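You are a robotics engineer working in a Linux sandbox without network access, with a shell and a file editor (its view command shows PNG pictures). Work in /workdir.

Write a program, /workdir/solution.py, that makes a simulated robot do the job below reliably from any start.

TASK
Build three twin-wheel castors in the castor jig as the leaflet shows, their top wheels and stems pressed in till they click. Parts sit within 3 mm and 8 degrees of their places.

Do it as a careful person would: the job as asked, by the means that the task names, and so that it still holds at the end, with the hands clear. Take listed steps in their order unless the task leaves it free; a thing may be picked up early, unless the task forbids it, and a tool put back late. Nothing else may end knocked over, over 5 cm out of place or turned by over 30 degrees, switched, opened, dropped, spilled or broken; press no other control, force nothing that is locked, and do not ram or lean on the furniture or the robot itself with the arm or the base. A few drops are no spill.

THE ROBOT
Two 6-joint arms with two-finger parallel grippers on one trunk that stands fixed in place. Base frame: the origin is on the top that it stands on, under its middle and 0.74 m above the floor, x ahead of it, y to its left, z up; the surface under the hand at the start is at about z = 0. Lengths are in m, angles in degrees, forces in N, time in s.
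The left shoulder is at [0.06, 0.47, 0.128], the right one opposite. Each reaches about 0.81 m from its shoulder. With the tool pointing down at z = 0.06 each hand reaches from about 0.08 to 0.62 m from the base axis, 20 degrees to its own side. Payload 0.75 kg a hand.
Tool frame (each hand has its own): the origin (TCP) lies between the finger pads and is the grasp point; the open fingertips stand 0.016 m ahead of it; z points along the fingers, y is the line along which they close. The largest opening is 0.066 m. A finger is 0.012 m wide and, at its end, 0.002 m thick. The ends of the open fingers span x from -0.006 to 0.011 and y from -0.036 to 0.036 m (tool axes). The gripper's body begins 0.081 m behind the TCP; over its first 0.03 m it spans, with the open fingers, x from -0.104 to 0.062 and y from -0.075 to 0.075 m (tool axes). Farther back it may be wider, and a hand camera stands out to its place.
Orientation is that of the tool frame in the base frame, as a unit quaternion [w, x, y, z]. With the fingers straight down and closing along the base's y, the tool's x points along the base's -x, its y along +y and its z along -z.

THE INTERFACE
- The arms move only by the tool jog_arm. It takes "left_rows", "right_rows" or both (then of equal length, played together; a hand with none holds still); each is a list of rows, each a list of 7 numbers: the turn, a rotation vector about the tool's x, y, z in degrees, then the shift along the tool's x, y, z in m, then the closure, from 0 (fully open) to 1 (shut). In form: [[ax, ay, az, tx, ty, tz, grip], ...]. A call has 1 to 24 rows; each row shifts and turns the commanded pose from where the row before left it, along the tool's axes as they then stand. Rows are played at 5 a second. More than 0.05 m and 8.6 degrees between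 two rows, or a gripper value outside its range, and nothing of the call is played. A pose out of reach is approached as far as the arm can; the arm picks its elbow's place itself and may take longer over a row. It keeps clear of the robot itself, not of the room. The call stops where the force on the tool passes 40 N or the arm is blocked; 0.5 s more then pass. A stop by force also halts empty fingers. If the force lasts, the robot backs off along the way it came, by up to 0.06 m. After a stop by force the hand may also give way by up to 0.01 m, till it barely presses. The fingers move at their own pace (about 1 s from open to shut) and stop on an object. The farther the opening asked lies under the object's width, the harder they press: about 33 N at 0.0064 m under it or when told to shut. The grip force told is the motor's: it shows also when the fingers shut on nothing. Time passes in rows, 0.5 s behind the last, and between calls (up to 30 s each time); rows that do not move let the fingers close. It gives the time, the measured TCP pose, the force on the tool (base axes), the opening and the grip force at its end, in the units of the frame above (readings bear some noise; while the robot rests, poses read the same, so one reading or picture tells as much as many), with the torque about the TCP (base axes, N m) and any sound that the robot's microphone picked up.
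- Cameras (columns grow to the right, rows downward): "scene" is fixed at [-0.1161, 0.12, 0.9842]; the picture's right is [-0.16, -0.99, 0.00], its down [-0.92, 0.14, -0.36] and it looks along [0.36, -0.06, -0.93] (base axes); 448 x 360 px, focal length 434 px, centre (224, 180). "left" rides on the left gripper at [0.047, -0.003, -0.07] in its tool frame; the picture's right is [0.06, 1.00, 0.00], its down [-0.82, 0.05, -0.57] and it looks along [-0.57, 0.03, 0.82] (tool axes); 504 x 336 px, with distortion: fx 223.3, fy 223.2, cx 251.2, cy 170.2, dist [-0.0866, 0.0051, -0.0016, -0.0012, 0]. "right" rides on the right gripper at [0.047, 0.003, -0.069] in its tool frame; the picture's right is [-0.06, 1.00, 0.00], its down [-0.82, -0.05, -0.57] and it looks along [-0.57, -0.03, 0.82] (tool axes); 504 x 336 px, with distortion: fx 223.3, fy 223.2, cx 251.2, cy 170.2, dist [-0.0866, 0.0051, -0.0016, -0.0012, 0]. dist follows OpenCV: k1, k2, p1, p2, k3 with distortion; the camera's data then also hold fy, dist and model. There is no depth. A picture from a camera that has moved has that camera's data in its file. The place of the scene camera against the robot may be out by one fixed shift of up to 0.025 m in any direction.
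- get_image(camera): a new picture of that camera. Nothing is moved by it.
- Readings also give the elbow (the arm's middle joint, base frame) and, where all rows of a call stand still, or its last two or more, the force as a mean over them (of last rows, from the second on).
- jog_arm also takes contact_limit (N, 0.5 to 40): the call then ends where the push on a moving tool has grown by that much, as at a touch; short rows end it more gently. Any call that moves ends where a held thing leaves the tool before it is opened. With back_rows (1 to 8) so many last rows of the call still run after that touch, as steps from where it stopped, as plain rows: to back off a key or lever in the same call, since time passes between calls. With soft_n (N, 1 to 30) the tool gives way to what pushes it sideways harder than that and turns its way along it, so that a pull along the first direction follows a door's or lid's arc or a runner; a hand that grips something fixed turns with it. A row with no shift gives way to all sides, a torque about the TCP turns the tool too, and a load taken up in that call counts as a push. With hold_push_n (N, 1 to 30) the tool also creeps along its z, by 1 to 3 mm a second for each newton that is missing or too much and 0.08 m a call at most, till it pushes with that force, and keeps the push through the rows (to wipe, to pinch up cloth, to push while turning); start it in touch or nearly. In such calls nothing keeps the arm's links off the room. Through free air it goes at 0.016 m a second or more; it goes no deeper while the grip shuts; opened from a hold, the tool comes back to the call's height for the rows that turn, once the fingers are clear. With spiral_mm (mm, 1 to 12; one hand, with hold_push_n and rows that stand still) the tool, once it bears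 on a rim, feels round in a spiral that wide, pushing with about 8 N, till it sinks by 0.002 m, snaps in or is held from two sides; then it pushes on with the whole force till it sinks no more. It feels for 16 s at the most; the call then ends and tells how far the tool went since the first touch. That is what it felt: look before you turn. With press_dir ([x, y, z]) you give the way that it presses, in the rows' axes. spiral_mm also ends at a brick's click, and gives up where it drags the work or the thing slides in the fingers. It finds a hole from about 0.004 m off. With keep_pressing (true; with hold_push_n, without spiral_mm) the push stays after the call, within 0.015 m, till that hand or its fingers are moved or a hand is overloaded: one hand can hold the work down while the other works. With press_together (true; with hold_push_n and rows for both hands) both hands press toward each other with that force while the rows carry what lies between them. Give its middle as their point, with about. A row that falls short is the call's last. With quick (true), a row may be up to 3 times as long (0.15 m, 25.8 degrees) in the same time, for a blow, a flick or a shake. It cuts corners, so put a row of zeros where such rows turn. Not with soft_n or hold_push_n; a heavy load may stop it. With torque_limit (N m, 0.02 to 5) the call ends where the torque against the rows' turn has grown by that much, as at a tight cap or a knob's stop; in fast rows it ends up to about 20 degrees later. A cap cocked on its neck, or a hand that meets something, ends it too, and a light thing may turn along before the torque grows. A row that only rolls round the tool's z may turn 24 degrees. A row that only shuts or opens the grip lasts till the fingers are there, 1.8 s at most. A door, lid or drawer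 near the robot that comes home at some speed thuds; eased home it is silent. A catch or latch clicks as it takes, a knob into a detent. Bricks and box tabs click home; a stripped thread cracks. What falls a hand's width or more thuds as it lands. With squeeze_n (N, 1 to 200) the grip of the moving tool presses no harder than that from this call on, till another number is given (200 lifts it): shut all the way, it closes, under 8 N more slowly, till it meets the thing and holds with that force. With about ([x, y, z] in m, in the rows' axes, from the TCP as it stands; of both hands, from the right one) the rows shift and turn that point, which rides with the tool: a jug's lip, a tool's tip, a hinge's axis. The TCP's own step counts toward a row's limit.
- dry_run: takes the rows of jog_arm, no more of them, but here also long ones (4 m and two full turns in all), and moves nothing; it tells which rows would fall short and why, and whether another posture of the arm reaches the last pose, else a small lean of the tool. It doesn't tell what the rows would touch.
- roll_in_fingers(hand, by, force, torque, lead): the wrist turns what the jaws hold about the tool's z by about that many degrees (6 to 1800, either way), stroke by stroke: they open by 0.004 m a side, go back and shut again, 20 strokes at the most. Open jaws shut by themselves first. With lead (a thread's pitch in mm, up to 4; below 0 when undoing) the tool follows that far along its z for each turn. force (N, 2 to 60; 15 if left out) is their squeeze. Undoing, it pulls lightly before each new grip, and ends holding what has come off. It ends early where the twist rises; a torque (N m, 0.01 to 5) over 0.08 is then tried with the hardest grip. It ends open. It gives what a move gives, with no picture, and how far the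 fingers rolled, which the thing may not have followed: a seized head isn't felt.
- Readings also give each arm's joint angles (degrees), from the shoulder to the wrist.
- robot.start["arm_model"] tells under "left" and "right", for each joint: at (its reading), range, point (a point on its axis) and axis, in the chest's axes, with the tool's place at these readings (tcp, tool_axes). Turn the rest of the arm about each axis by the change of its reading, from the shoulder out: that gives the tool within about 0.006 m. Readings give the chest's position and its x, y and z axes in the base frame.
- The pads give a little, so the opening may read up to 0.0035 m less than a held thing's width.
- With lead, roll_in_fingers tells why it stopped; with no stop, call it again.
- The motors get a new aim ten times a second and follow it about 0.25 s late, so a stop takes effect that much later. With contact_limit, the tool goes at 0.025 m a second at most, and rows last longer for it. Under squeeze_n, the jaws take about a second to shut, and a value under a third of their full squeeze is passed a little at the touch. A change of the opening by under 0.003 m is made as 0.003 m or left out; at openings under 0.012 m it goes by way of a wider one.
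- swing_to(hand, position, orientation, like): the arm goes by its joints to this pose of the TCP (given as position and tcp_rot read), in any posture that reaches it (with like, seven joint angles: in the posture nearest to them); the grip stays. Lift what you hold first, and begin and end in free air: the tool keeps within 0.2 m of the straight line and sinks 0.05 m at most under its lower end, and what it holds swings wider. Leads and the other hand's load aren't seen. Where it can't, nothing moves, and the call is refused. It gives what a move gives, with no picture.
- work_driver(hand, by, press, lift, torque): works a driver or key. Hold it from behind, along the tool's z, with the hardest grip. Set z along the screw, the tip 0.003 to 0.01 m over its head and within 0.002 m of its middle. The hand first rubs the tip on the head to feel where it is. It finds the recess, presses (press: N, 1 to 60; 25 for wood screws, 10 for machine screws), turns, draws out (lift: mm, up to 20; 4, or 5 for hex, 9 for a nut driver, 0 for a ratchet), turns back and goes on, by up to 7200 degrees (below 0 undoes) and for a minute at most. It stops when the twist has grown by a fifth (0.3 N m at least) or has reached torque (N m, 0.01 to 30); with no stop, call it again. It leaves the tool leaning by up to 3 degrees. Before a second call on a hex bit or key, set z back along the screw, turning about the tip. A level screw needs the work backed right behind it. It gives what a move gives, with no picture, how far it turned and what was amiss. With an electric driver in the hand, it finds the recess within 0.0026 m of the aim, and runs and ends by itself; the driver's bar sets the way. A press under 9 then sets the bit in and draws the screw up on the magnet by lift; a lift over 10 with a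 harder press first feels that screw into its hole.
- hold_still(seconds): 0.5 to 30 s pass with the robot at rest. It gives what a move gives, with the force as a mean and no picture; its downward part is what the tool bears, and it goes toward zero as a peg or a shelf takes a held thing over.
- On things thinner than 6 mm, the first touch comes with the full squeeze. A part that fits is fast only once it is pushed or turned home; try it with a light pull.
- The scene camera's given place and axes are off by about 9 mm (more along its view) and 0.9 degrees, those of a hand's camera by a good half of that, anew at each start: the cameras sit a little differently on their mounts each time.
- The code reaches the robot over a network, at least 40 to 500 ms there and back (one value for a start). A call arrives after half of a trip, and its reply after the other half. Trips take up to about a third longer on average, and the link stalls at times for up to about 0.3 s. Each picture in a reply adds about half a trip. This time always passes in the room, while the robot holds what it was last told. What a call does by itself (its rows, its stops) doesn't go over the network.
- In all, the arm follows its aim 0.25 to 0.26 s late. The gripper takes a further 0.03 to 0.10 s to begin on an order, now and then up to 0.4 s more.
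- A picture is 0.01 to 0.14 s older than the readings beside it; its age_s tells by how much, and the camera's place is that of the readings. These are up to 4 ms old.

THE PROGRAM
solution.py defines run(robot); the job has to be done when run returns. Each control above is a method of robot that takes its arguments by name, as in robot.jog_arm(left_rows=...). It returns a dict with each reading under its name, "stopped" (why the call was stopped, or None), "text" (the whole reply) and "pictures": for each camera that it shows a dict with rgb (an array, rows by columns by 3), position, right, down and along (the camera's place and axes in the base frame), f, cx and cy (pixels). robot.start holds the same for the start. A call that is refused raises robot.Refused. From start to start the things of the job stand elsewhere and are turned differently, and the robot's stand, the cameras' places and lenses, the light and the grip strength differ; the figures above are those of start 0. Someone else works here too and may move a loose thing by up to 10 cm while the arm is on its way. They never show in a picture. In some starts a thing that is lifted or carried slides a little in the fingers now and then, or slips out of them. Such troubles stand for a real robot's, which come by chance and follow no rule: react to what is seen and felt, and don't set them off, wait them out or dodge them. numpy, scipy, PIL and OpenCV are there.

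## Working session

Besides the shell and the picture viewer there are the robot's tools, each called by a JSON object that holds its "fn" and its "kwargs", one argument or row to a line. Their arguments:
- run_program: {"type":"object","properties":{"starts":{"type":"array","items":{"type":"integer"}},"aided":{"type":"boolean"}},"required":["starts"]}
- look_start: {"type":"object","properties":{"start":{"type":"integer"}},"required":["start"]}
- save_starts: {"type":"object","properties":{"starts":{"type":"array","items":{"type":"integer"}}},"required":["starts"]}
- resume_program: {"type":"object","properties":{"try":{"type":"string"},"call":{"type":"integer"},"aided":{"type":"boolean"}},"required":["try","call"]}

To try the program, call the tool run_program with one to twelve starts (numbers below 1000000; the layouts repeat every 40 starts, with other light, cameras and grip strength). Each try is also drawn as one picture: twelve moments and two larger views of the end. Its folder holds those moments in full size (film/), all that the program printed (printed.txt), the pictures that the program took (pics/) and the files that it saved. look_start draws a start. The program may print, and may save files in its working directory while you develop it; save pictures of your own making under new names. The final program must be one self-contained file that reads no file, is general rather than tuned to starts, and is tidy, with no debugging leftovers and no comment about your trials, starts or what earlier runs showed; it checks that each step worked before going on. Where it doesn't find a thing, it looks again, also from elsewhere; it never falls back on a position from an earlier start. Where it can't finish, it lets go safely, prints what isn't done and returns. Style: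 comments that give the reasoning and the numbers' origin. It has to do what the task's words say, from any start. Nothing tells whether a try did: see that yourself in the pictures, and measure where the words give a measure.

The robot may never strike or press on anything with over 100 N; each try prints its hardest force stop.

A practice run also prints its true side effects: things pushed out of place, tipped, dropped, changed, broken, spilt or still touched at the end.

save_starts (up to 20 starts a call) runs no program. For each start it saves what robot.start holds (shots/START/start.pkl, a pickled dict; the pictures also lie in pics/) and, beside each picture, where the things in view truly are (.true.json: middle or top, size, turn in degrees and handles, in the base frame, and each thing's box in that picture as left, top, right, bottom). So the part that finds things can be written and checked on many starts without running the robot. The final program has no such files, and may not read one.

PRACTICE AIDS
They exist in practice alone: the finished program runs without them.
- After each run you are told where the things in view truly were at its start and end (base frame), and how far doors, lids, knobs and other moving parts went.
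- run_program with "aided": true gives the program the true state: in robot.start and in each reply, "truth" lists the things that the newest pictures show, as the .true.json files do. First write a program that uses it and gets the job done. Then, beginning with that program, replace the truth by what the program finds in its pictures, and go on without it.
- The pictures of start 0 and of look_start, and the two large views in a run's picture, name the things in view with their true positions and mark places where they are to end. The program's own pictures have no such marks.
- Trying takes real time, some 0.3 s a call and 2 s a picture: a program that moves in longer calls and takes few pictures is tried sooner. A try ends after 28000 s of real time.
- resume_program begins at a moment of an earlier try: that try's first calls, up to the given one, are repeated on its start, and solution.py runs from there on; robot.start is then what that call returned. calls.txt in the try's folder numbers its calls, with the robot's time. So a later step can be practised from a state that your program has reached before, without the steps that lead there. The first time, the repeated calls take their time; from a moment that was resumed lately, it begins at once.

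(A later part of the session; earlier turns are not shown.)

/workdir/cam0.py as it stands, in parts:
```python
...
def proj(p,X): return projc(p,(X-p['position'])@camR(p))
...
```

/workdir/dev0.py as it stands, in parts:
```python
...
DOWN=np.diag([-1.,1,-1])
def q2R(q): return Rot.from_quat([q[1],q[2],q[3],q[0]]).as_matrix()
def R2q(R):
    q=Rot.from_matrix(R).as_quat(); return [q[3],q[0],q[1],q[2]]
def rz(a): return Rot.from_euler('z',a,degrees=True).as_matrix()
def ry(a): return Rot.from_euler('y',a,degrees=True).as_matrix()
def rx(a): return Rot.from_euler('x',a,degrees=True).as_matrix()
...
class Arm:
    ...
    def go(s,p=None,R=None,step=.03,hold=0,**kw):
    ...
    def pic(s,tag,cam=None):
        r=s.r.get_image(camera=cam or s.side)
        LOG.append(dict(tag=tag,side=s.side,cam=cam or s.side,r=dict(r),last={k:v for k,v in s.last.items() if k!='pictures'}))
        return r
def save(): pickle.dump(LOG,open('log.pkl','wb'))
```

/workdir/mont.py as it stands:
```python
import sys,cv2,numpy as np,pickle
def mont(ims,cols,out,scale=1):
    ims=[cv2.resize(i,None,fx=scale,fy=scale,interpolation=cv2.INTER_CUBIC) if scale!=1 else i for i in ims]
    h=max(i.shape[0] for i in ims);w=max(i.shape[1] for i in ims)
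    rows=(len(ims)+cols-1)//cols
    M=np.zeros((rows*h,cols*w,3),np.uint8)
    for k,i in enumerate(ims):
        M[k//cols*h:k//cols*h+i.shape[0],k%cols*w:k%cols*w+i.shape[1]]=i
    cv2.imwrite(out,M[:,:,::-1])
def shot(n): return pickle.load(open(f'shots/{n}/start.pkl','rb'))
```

View /workdir/v/a.png

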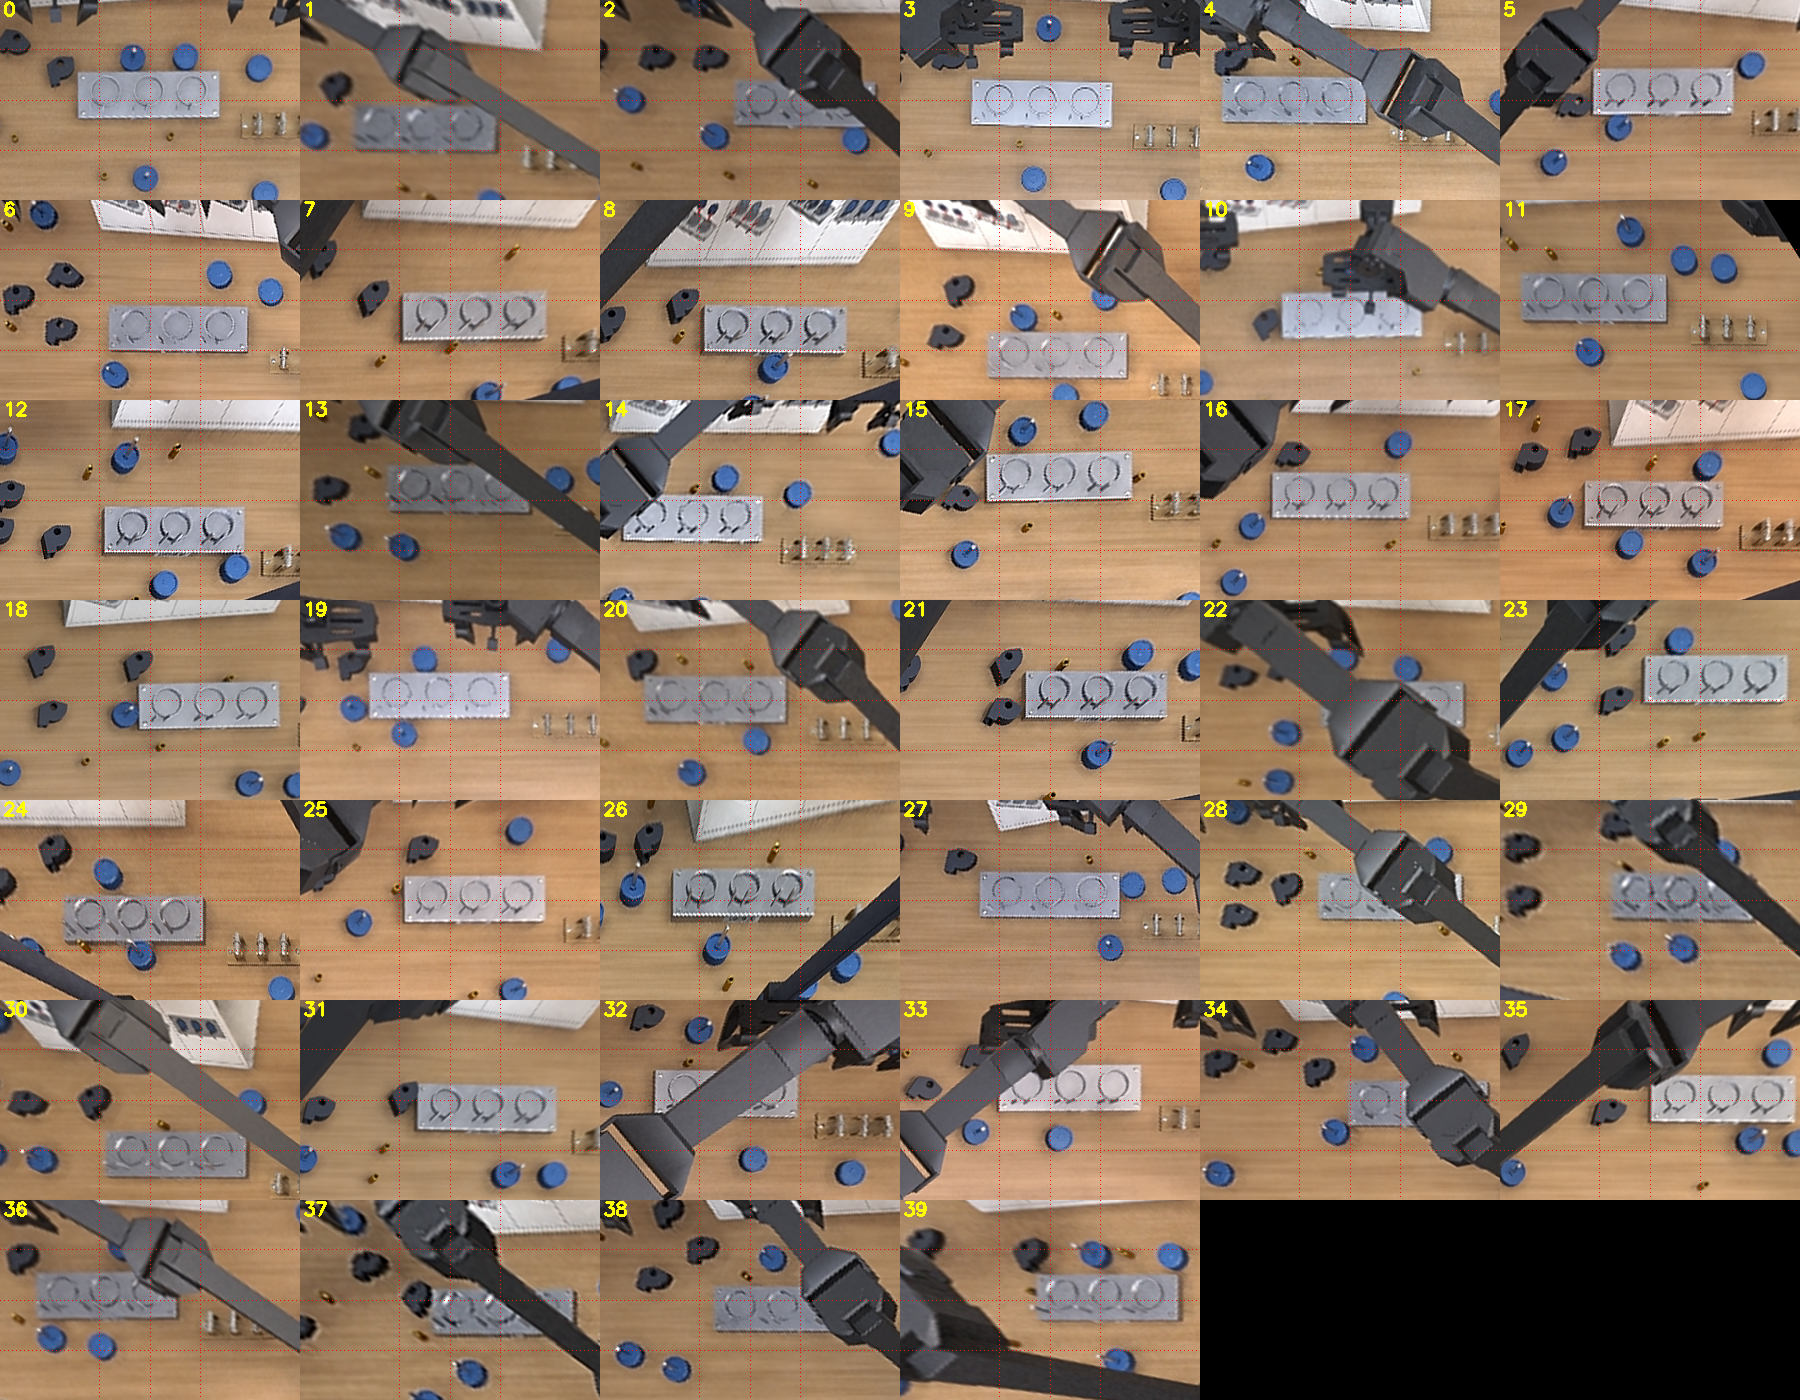

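View /workdir/v/b.png

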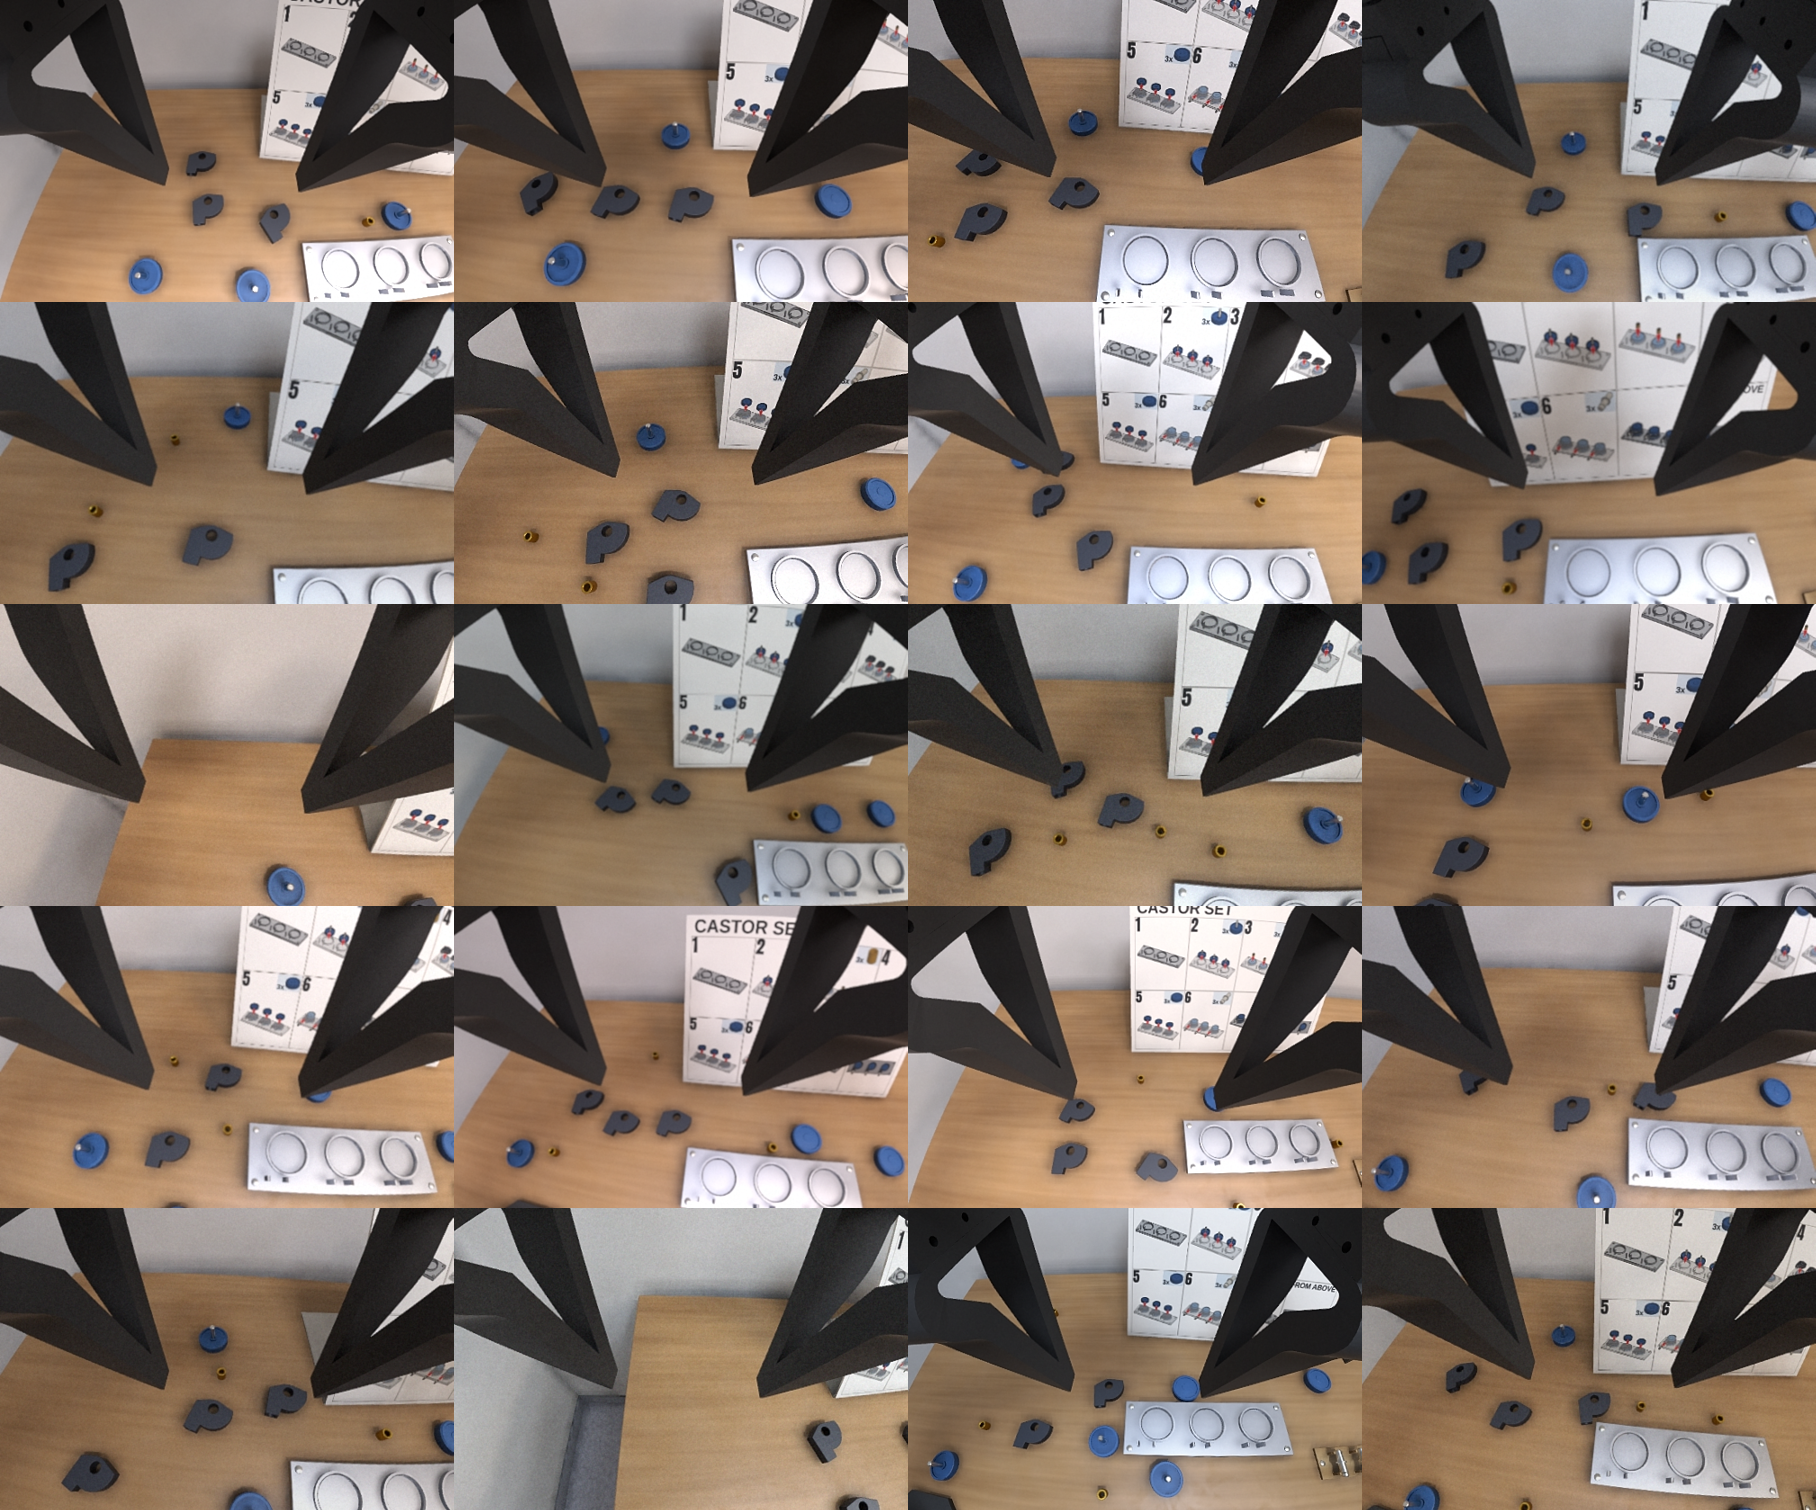

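```bash
cd /workdir && cat >> dev0.py <<'E'
def _rx(a): c,s=np.cos(a),np.sin(a);return np.array([[1,0,0],[0,c,-s],[0,s,c]])
def _ry(a): c,s=np.cos(a),np.sin(a);return np.array([[c,0,s],[0,1,0],[-s,0,c]])
def _rz(a): c,s=np.cos(a),np.sin(a);return np.array([[c,-s,0],[s,c,0],[0,0,1]])
T0=np.array([[0,0,1.],[0,1,0],[-1,0,0]])
LU,LF,LT=np.hypot(.3,.06),.3,.1997
def shoulder(side): return np.array([.06,.47 if side=='left' else -.47,.128])
def fk(side,q):
    R1=_rz(q[0]);R2=R1@_ry(q[1]);R3=R2@_ry(q[2]);R6=R3@_rx(q[3])@_ry(q[4])@_rx(q[5])
    return shoulder(side)+LU*R2[:,0]+LF*R3[:,0]+LT*R6[:,0],R6@T0
def ik(side,p,R):
    w=p-LT*R[:,2]-shoulder(side);d=np.linalg.norm(w)
    c=(d*d-LU**2-LF**2)/(2*LU*LF)
    if abs(c)>1: return None
    q2=np.arccos(c);q0=np.arctan2(w[1],w[0])
    q1=-np.arcsin(w[2]/d)-np.arctan2(LF*np.sin(q2),LU+LF*c)
    M=(_rz(q0)@_ry(q1+q2)).T@R@T0.T
    return np.array([q0,q1,q2,np.arctan2(M[1,0],-M[2,0]),np.arccos(np.clip(M[0,0],-1,1)),np.arctan2(M[0,1],M[0,2])])
E
python3 -c "
from dev0 import *;from mont import *
for n in range(3):
  s=shot(n)
  for sd in('left','right'):
    m=s['arm_model'][sd];P=np.array(m['point']);print(np.linalg.norm(P[3]-P[1]),np.linalg.norm(P[5]-P[3]),np.linalg.norm(m['tcp']-P[5]))
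    p=np.array(s[sd+'_position']);R=q2R(s[sd+'_tcp_rot'])
    print(np.degrees(ik(sd,p,R)).round(2),m['at'])
    c=s['pictures'][sd];Rt=np.array(m['tool_axes']);print(R.T@(c['position']-p),(Rt@np.array([c['right'],c['down'],c['along']]).T).ravel())
"
cat dev0.py > solution.py; cat >> solution.py <<'E'
def run(robot):
    import time
    L=Arm(robot,'left');R=Arm(robot,'right')
    r=robot.swing_to(hand='right',position=[.25,-.3,.2],orientation=R2q(DOWN));print(r['text']);R.cp=np.array([.25,-.3,.2]);R.cR=DOWN
    r=robot.swing_to(hand='left',position=[.3,.1,.2],orientation=R2q(DOWN));L.cp=np.array([.3,.1,.2]);L.cR=DOWN
    print(robot.dry_run(left_rows=[[0,0,0,0,0,0,0]])['text'])
    print(robot.dry_run(left_rows=[[0,0,0,0,-.3,0,0]])['text'])
    rng=np.random.default_rng(0)
    M=[]
    def rec(A,p,**k):
        r=A.go(p,**k);M.append((A.side,A.cp.copy(),A.cR.copy(),A.p.copy(),A.R.copy(),A.f.copy(),np.array(r[A.side+'_torque']),A.q.copy(),r['time_s']))
    t=time.time()
    p=np.array([.3,.06,.11]);rec(L,p)
    for ax in range(3):
        for sg,n in((1,10),(-1,20),(1,10)):
            for k in range(n):
                p=p+np.eye(3)[ax]*sg*(.001 if ax<2 else .0015);rec(L,p)
                if k%5==4: L.pic('step')
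    print('time',time.time()-t)
    for k in range(60):
        rec(L,p+rng.normal(0,.005,3))
        if k%6==0: L.pic('step')
    pickle.dump(M,open('m.pkl','wb'))
    def view(A,tag,c,yaw,tilt,h,roll=0):
        Rr=rz(yaw)@ry(-tilt)@rx(roll)@DOWN;pp=np.array(c)-Rr[:,2]*h
        q=ik(A.side,pp,Rr)
        if q is None or q[2]<.25 or abs(q[5])>2.9 or q[4]>2.15: print('skip',tag,yaw,tilt);return
        A.go(pp,Rr,hold=1);A.pic(tag)
    for g in [1,.75,.5,.25,0]:
        L.g=g;L.go(hold=2);L.pic('grip')
    for yaw,tilt,y in[(0,0,.08),(0,30,.04),(-45,20,.03),(-90,10,.05),(-90,35,.0),(-140,0,.06),(-180,0,.06),(-90,0,.06),(45,0,.06),(90,0,.04)]:
        view(L,'jig',[.30,y,.03],yaw,tilt,.08)
    for yaw,tilt in[(90,0),(45,10),(0,0),(0,35),(-45,15),(-90,0),(-135,0),(-180,0),(-90,20)]:
        view(L,'yoke',[.36,.19,.015],yaw,tilt,.06)
    L.go([.3,.25,.12])
    for yaw,tilt in[(-90,0),(-45,20),(0,0),(45,20)]:
        view(L,'bush',[.23,.29,.03],yaw,tilt,.06)
    L.go([.25,.32,.2],DOWN)
    for yaw,tilt in[(0,0),(0,30),(45,15),(90,0),(90,25),(135,0),(180,0),(90,0)]:
        view(R,'stem',[.237,-.25,.02],yaw,tilt,.06)
    R.go([.25,-.2,.15])
    for yaw,tilt,y in[(90,0,-.08),(90,30,-.04),(45,20,-.03),(0,10,-.05),(-45,0,-.05),(-90,0,-.06)]:
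        view(R,'jig',[.30,y,.03],yaw,tilt,.08)
    for g in [1,.75,.5,.25,0]:
        R.g=g;R.go(hold=2);R.pic('grip')
    print('time',time.time()-t)
    save()
E
```

```text
0.3058740427038555 0.30006417646896805 0.19974816644965732
[-50.32 -70.4   62.56  -0.03  99.06 -50.09] [50.29, 8.35, 0.0, 73.82, 0.09, 99.09, 50.08]
[ 0.0469 -0.0023 -0.0702] [ 0.0608 -0.8158 -0.5752  0.9982  0.0484  0.0367 -0.0021 -0.5763  0.8172]
0.30587064259258356 0.2999908331932828 0.19974098227454473
[ 51.25 -65.6   57.2   -0.04  99.55  50.78] [51.21, 13.19, 0.0, 68.38, 0.05, 99.59, 50.7]
[ 0.0471  0.0028 -0.0692] [-0.0588 -0.8157 -0.5755  0.9982 -0.0491 -0.0324 -0.0018 -0.5763  0.8172]
0.3058459416111321 0.29994644521980923 0.19972929179266619
[-36.18 -91.03  81.52  -0.01 100.5  -35.95] [36.21, -12.22, 0.0, 92.7, -0.01, 100.55, 35.99]
[ 0.0471 -0.0034 -0.07  ] [ 0.0593 -0.8166 -0.5742  0.9982  0.0486  0.034   0.0002 -0.5751  0.8181]
0.3058956357975706 0.2999422944501159 0.19975857929010207
[ 64.25 -36.24  14.84   0.13 112.73  63.83] [64.25, 42.67, 0.0, 25.81, 0.13, 112.92, 63.69]
[ 0.0474  0.003  -0.0697] [-0.0601 -0.8167 -0.5739  0.9982 -0.0489 -0.035   0.0004 -0.575   0.8181]
0.3059302371456604 0.29991607159337097 0.1997549749067592
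[-52.64 -58.12  52.19  -0.1   97.31 -52.31] [52.66, 20.61, 0.0, 63.45, 0.07, 97.31, 52.32]
[ 0.0478 -0.0033 -0.0701] [ 0.0606 -0.8166 -0.574   0.9982  0.0495  0.0352 -0.0003 -0.5751  0.818 ]
0.3059066197387693 0.300069025392492 0.19974688983811487
[ 51.5  -64.94  62.11   0.05  94.05  51.16] [51.5, 13.85, 0.0, 73.31, 0.07, 94.08, 51.12]
[ 0.0473  0.0031 -0.07  ] [-0.0592 -0.8167 -0.5741  0.9982 -0.0487 -0.0338 -0.0003 -0.575   0.8182]
```

{"fn": "run_program", "kwargs": {
  "starts": [0],
  "aided": true
}}

```text
start 0: the program ran to its end; ended at 263 s after 316 calls; force stops 0; side effects: none; picture: runs/005_start0/film.png
truly, at the start (base frame, m): axle wheel middle [0.135, 0.007, 0.021], turned -167.0 degrees; brass bush middle [0.218, -0.043, 0.008], turned 101.0 degrees; castor yoke middle [0.349, 0.171, 0.008], turned -78.0 degrees; axle wheel middle [0.373, 0.031, 0.021], turned -169.0 degrees; brass bush middle [0.14, 0.089, 0.008], turned 93.0 degrees; castor yoke middle [0.401, 0.266, 0.008], turned -125.0 degrees; axle wheel middle [0.245, 0.323, 0.021], turned 21.0 degrees; brass bush middle [0.217, 0.266, 0.008], turned 86.0 degrees; castor yoke middle [0.352, 0.425, 0.008], turned -111.0 degrees; snap wheel middle [0.374, -0.074, 0.008], turned 71.0 degrees; castor stem middle [0.237, -0.215, 0.021], turned -90.0 degrees; snap wheel middle [0.102, -0.23, 0.008], turned 166.0 degrees; castor stem middle [0.237, -0.261, 0.021], turned -90.0 degrees; snap wheel middle [0.351, -0.219, 0.008], turned -122.0 degrees; castor stem middle [0.237, -0.306, 0.021], turned -90.0 degrees; leaflet middle [0.586, 0.045, 0.133], turned -86.0 degrees
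truly, at the end (base frame, m): axle wheel middle [0.135, 0.007, 0.021], turned -167.0 degrees; brass bush middle [0.218, -0.043, 0.008], turned 101.0 degrees; castor yoke middle [0.349, 0.171, 0.008], turned -78.0 degrees; axle wheel middle [0.373, 0.031, 0.021], turned -169.0 degrees; brass bush middle [0.14, 0.089, 0.008], turned 93.0 degrees; castor yoke middle [0.401, 0.266, 0.008], turned -125.0 degrees; axle wheel middle [0.245, 0.323, 0.021], turned 21.0 degrees; brass bush middle [0.217, 0.266, 0.008], turned 86.0 degrees; castor yoke middle [0.352, 0.425, 0.008], turned -111.0 degrees; snap wheel middle [0.374, -0.074, 0.008], turned 71.0 degrees; castor stem middle [0.237, -0.215, 0.021], turned -90.0 degrees; snap wheel middle [0.102, -0.23, 0.008], turned 166.0 degrees; castor stem middle [0.237, -0.261, 0.021], turned -90.0 degrees; snap wheel middle [0.351, -0.219, 0.008], turned -122.0 degrees; castor stem middle [0.237, -0.306, 0.021], turned -90.0 degrees; leaflet middle [0.586, 0.045, 0.133], turned -86.0 degrees
223.2 cmd [0.25 0.32 0.2 ] err mm [-1.7  1.6 -7. ] rot [0.92 1.03 0.23] f [-3.5  0.6 -5. ] w 0.066
right t 225.0 cmd [ 0.237 -0.25   0.08 ] err mm [-0.4 -2.6 -1. ] rot [-0.23  0.23  0.23] f [ 1.4 -0.4  3.4] w 0.066
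right t 226.8 cmd [ 0.207 -0.25   0.072] err mm [ 0.     -0.3    -1.3615] rot [-0.19  0.34 -0.17] f [1.  0.2 4.5] w 0.066
right t 229.0 cmd [ 0.226 -0.261  0.078] err mm [-4.6192 -4.3192 -5.9555] rot [-0.9   0.47 -0.28] f [-4.3 -1.9 -3.3] w 0.066
right t 231.2 cmd [ 0.237 -0.25   0.08 ] err mm [-4.  -4.3 -4.5] rot [-0.65  0.81 -0.16] f [-5.1 -4.7 -1.5] w 0.066
right t 233.0 cmd [ 0.237  -0.2754  0.0744] err mm [-2.3    -1.3429 -3.4785] rot [-0.58  0.68  0.32] f [ 1.9  3.4 -0.8] w 0.066
right t 235.3 cmd [ 0.237 -0.25   0.08 ] err mm [-2.1 -4.  -4.9] rot [-0.76  0.56 -0.8 ] f [-4.  -6.4 -0.6] w 0.066
right t 237.5 cmd [ 0.237 -0.25   0.08 ] err mm [-1.7 -3.1 -4.7] rot [-0.69  0.34 -0.23] f [-0.3 -0.4  0.1] w 0.066
right t 240.9 cmd [ 0.237 -0.25   0.08 ] err mm [-2.  -3.4 -4.8] rot [-0.81  0.49  0.65] f [ 0.6 -1.6 -1.5] w 0.066
right t 242.3 cmd [ 0.25 -0.2   0.15] err mm [-1.3 -5.3 -7.2] rot [-0.81  0.32  0.32] f [-3.2 -4.9 -1.2] w 0.066
right t 244.1 cmd [ 0.3  -0.08  0.11] err mm [ -0.1  -5.6 -10.4] rot [-0.97  0.49  0.16] f [-4.3 -9.2 -1. ] w 0.066
right t 245.9 cmd [ 0.3    -0.08    0.0993] err mm [ -2.2    -1.3   -13.382] rot [-1.67  0.96  0.17] f [ 5.4  8.6 -1.8] w 0.066
right t 248.1 cmd [ 0.2807 -0.0493  0.1052] err mm [-0.4524 -5.4524 -8.9754] rot [-1.14  0.68  0.27] f [-3.4 -9.4 -1. ] w 0.066
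right t 250.3 cmd [ 0.2861 -0.05    0.1088] err mm [-4.8081 -2.8    -9.0846] rot [-1.22  0.47  0.81] f [-4.3 -9.5 -1. ] w 0.066
right t 252.5 cmd [ 0.3  -0.05  0.11] err mm [-5.1 -2.3 -8.6] rot [-1.33  0.68  0.84] f [-4.6 -7.9 -1.3] w 0.066
right t 254.6 cmd [ 0.3  -0.06  0.11] err mm [ -3.7  -1.  -15.8] rot [-1.54  0.89  0.65] f [ 6.1 11.1 -0.7] w 0.066
right t 256.8 cmd [ 0.3  -0.06  0.11] err mm [ -4.   -2.1 -15.5] rot [-1.86  1.05  0.65] f [ 4.1  6.2 -1.2] w 0.0
right t 258.4 cmd [ 0.3  -0.06  0.11] err mm [ -4.3  -1.9 -15.3] rot [-1.78  1.13  0.65] f [ 2.6  5.6 -2.6] w 0.0159
right t 260.0 cmd [ 0.3  -0.06  0.11] err mm [ -3.5  -1.6 -15.1] rot [-1.7   0.89  0.49] f [ 3.3  7.8 -1.1] w 0.033
right t 261.6 cmd [ 0.3  -0.06  0.11] err mm [ -3.6  -1.5 -14.8] rot [-1.62  0.97  0.49] f [ 2.3  6.8 -1.2] w 0.0489
right t 263.2 cmd [ 0.3  -0.06  0.11] err mm [ -3.9  -1.4 -14.7] rot [-1.54  1.05  0.32] f [ 3.   5.3 -0.9] w 0.066
time 192.65681910514832
```

```bash
cd /workdir; d=$(ls -d runs/* | tail -1); echo $d; sed -n 17,32p $d/printed.txt | cut -c1-400; grep -E "^time |skip|STOP" $d/printed.txt
```

```text
runs/005_start0
right_elbow: [0.031, -0.496, 0.431]
chest position: [-0.0001, -0.0, 0.1282]
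chest axes: [[1.0, 0.0, 0.0], [0.0, 1.0, 0.0], [0.0, 0.0, 1.0]]
every row is in reach
left hand would fall short: row 1 (row 1: the arm is stretched; short by 0.186 m and 0.0 degrees; no clear posture reaches the last pose from here)
left t 4.3 cmd [0.3  0.06 0.11] err mm [ 1.   0.6 -3.1] rot [ 0.34  0.34 -0.23] f [ 1.  -0.8  3.7] w 0.066
left t 5.2 cmd [0.301 0.06  0.11 ] err mm [ 0.1  0.5 -4.5] rot [ 0.34  0.34 -0.23] f [-0.3  0.2  2.8] w 0.066
left t 6.0 cmd [0.302 0.06  0.11 ] err mm [-1.   0.5 -4.7] rot [ 0.34  0.34 -0.23] f [ 0.7 -0.4  2.8] w 0.066
left t 6.8 cmd [0.303 0.06  0.11 ] err mm [-2.2  0.5 -5.3] rot [ 0.46  0.34 -0.23] f [-1.6  2.5  2.8] w 0.066
left t 7.6 cmd [0.304 0.06  0.11 ] err mm [-3.   0.5 -6.1] rot [ 0.46  0.46 -0.34] f [-3.6  4.4  0.7] w 0.066
left t 8.4 cmd [0.305 0.06  0.11 ] err mm [-3.6  1.1 -7.2] rot [ 0.69  0.57 -0.34] f [-4.6  5.8  0.7] w 0.066
left t 9.4 cmd [0.306 0.06  0.11 ] err mm [-3.5  1.4 -7.3] rot [ 0.69  0.57 -0.34] f [-4.   5.4 -0.6] w 0.066
left t 10.2 cmd [0.307 0.06  0.11 ] err mm [-4.7  1.5 -8.4] rot [ 0.8   0.57 -0.34] f [-6.3  8.4 -1. ] w 0.066
left t 11.1 cmd [0.308 0.06  0.11 ] err mm [-4.7  1.9 -9.5] rot [ 0.92  0.69 -0.34] f [-7.8  9.2 -1.7] w 0.066
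left t 11.9 cmd [0.309 0.06  0.11 ] err mm [-4.8  2.7 -9.4] rot [ 0.92  0.69 -0.34] f [-6.5  8.6 -1.8] w 0.066
left t 12.7 cmd [0.31 0.06 0.11] err mm [-5.1  2.1 -9.5] rot [ 0.92  0.69 -0.34] f [-7.  10.4 -2.2] w 0.066
time 65.50471138954163
time 192.65681910514832
```

```bash
cd /workdir && cat > plot.py <<'E'
import numpy as np,cv2
COL=[(200,0,0),(0,0,220),(0,150,0),(0,140,220),(150,0,150),(100,100,100)]
def panel(series,title='',w=800,h=220,dots=False):
    im=np.full((h,w,3),255,np.uint8)
    S=[(np.arange(len(s)),np.array(s,float)) if not isinstance(s,tuple) else (np.array(s[0],float),np.array(s[1],float)) for s in series]
    x0=min(np.nanmin(s[0]) for s in S);x1=max(np.nanmax(s[0]) for s in S);y0=min(np.nanmin(s[1]) for s in S);y1=max(np.nanmax(s[1]) for s in S)
    P=lambda x,y:(int(50+(x-x0)/(x1-x0+1e-12)*(w-60)),int(h-18-(y-y0)/(y1-y0+1e-12)*(h-34)))
    for y in np.linspace(y0,y1,5):
        cv2.line(im,P(x0,y),P(x1,y),(225,225,225));cv2.putText(im,'%.3g'%y,(0,P(x0,y)[1]+4),0,.4,(0,0,0))
    for x in np.linspace(x0,x1,6): cv2.putText(im,'%.3g'%x,(P(x,y0)[0]-15,h-3),0,.4,(0,0,0))
    for k,(xs,ys) in enumerate(S):
        pts=[P(x,y) for x,y in zip(xs,ys) if np.isfinite(x+y)]
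        if not dots: cv2.polylines(im,[np.array(pts)],False,COL[k%6],1,cv2.LINE_AA)
        for p in pts: cv2.circle(im,p,2 if dots else 1,COL[k%6],-1)
    cv2.putText(im,title,(60,12),0,.5,(0,0,0));return im
E
python3 -c "
from dev0 import *;from mont import *;from plot import *
M=pickle.load(open('runs/005_start0/m.pkl','rb'))
qc=np.degrees([ik('left',m[1],m[2]) for m in M]);qm=np.degrees([ik('left',m[3],m[4]) for m in M])
def J(q):
    p,R=fk('left',q);o=[]
    for j in range(6):
        p2,R2=fk('left',q+np.eye(6)[j]*1e-6);o.append(np.r_[p2-p,Rot.from_matrix(R2@R.T).as_rotvec()]/1e-6)
    return np.array(o).T
tau=np.array([J(np.radians(q)).T@np.r_[m[5],m[6]] for q,m in zip(qm,M)])
ims=[]
for j in range(6): ims+=[panel([qc[:,j],qm[:,j]],'q%d'%j,1100),panel([(qm[:,j]-qc[:,j],tau[:,j])],'tau vs err',1100,dots=True)[:,:]]
ims=[np.hstack([ims[2*j],cv2.resize(ims[2*j+1],(700,220),interpolation=cv2.INTER_AREA)]) for j in range(6)]
mont(ims,1,'v/a.png')
"
```

```text
(no output)
```

View /workdir/v/a.png

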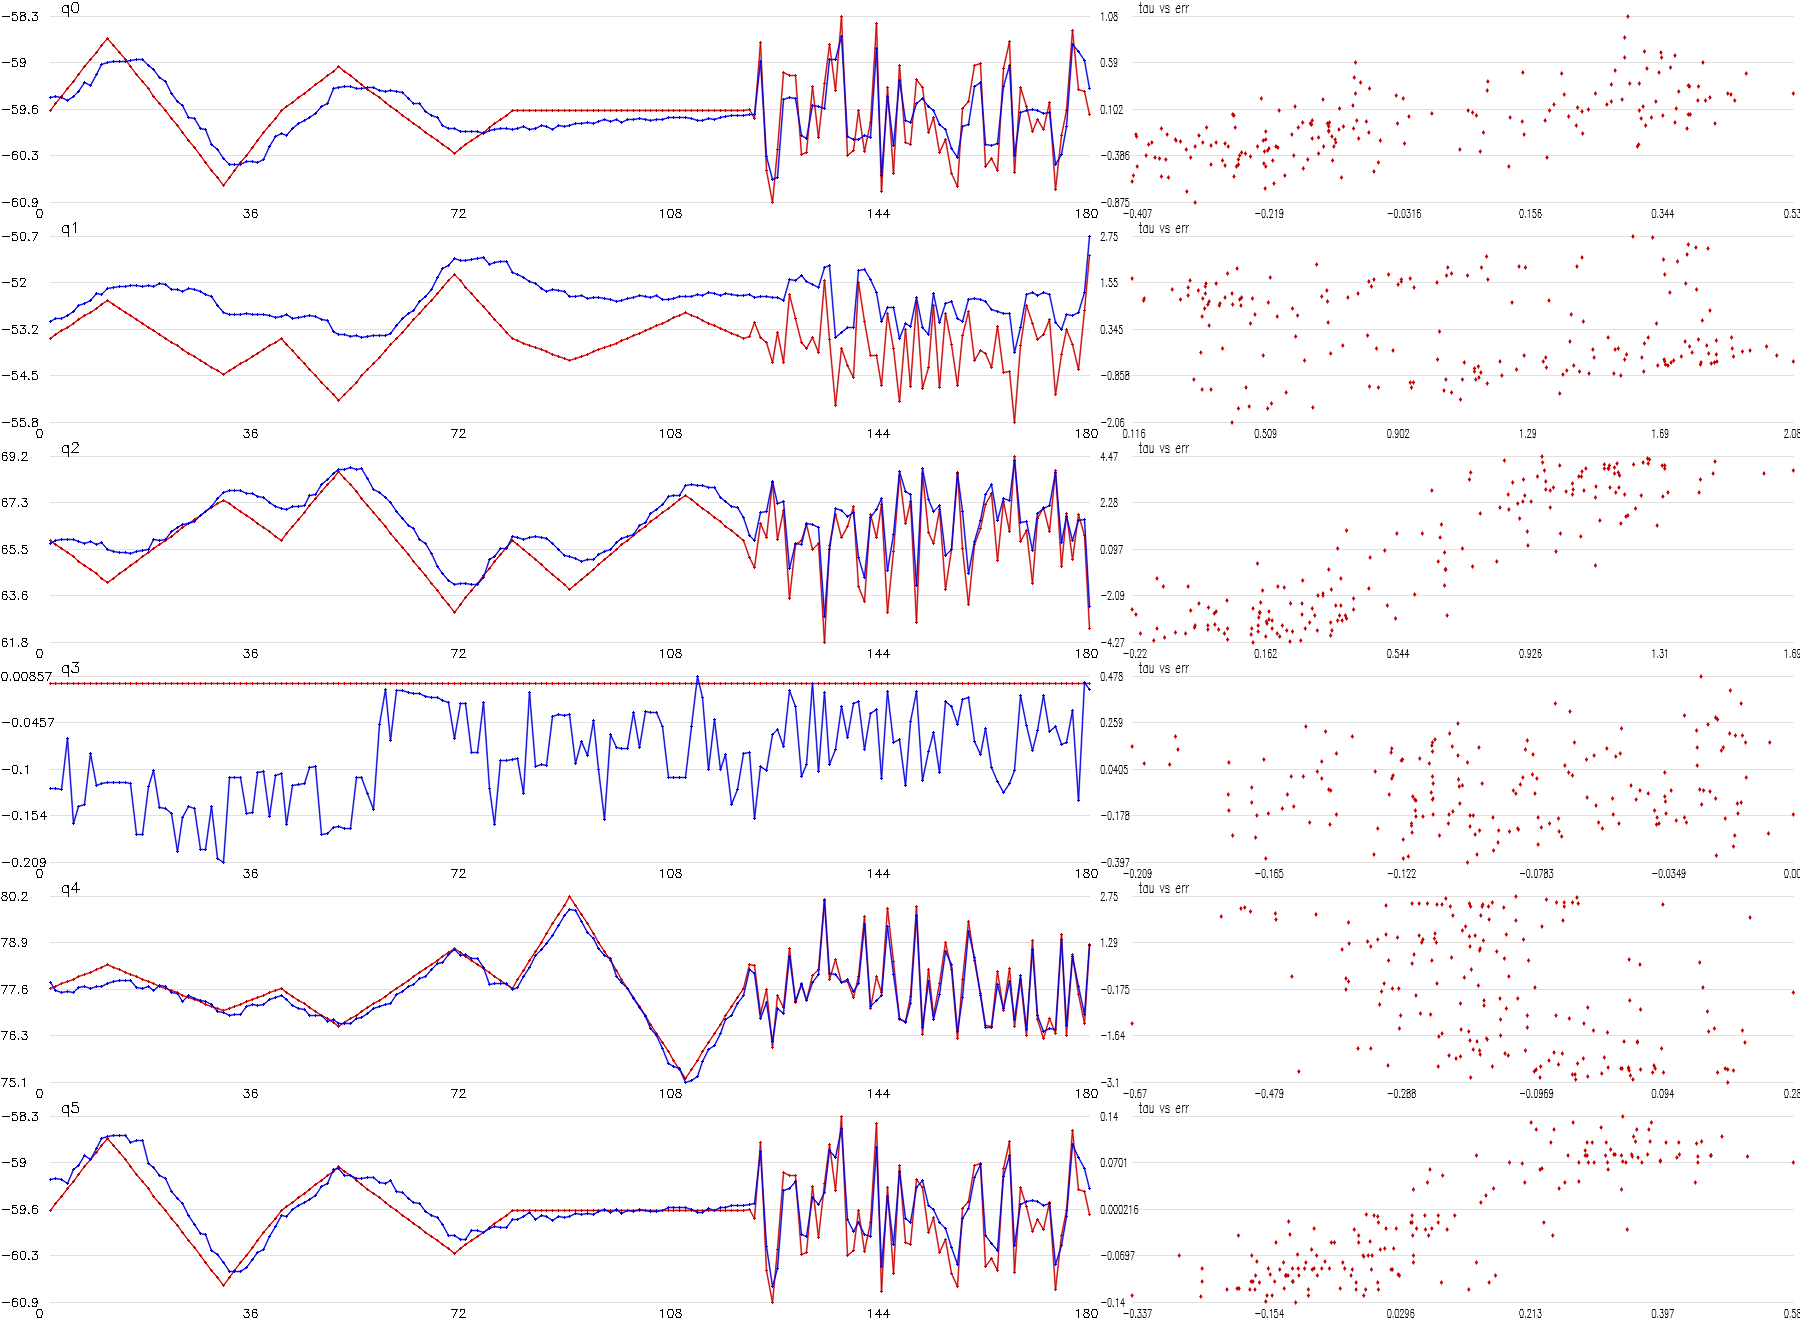

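```bash
cd /workdir && python3 -c "
from mont import *;from cam0 import *
L=pickle.load(open('runs/005_start0/log.pkl','rb'))
def crop(e,X,r=62,s=4):
    p=e['r']['pictures'][e['cam']];u=proj(p,np.array(X))
    return cv2.resize(np.rot90(cv2.getRectSubPix(p['rgb'],(2*r+1,2*r+1),(float(round(u[0])),float(round(u[1])))),2).copy(),(480,480),interpolation=cv2.INTER_CUBIC)
g=lambda t:[e for e in L if e['tag']==t]
ims=[crop(e,[.349,.171,.008]) for e in g('yoke')[2:6]]+[crop(e,[.217,.266,.008],30) for e in g('bush')[1:3]]+[crop(e,[.245,.323,.02],60) for e in g('bush')[0:2]]+[crop(g('stem')[k],[.237,-.261,.02],55) for k in(1,2,3,4)]
mont(ims,4,'v/a.png')
mont([np.rot90(e['r']['pictures'][e['cam']]['rgb'],2).copy() for e in g('jig')[:6]],3,'v/b.png',1.3)
print([(i,e['tag']) for i,e in enumerate(L) if e['tag']!='step'])
"
```

```text
[(34, 'grip'), (35, 'grip'), (36, 'grip'), (37, 'grip'), (38, 'grip'), (39, 'jig'), (40, 'jig'), (41, 'jig'), (42, 'jig'), (43, 'jig'), (44, 'jig'), (45, 'jig'), (46, 'jig'), (47, 'jig'), (48, 'jig'), (49, 'yoke'), (50, 'yoke'), (51, 'yoke'), (52, 'yoke'), (53, 'yoke'), (54, 'yoke'), (55, 'yoke'), (56, 'yoke'), (57, 'yoke'), (58, 'bush'), (59, 'bush'), (60, 'bush'), (61, 'bush'), (62, 'stem'), (63, 'stem'), (64, 'stem'), (65, 'stem'), (66, 'stem'), (67, 'stem'), (68, 'stem'), (69, 'stem'), (70, 'jig'), (71, 'jig'), (72, 'jig'), (73, 'jig'), (74, 'jig'), (75, 'jig'), (76, 'grip'), (77, 'grip'), (78, 'grip'), (79, 'grip'), (80, 'grip')]
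```

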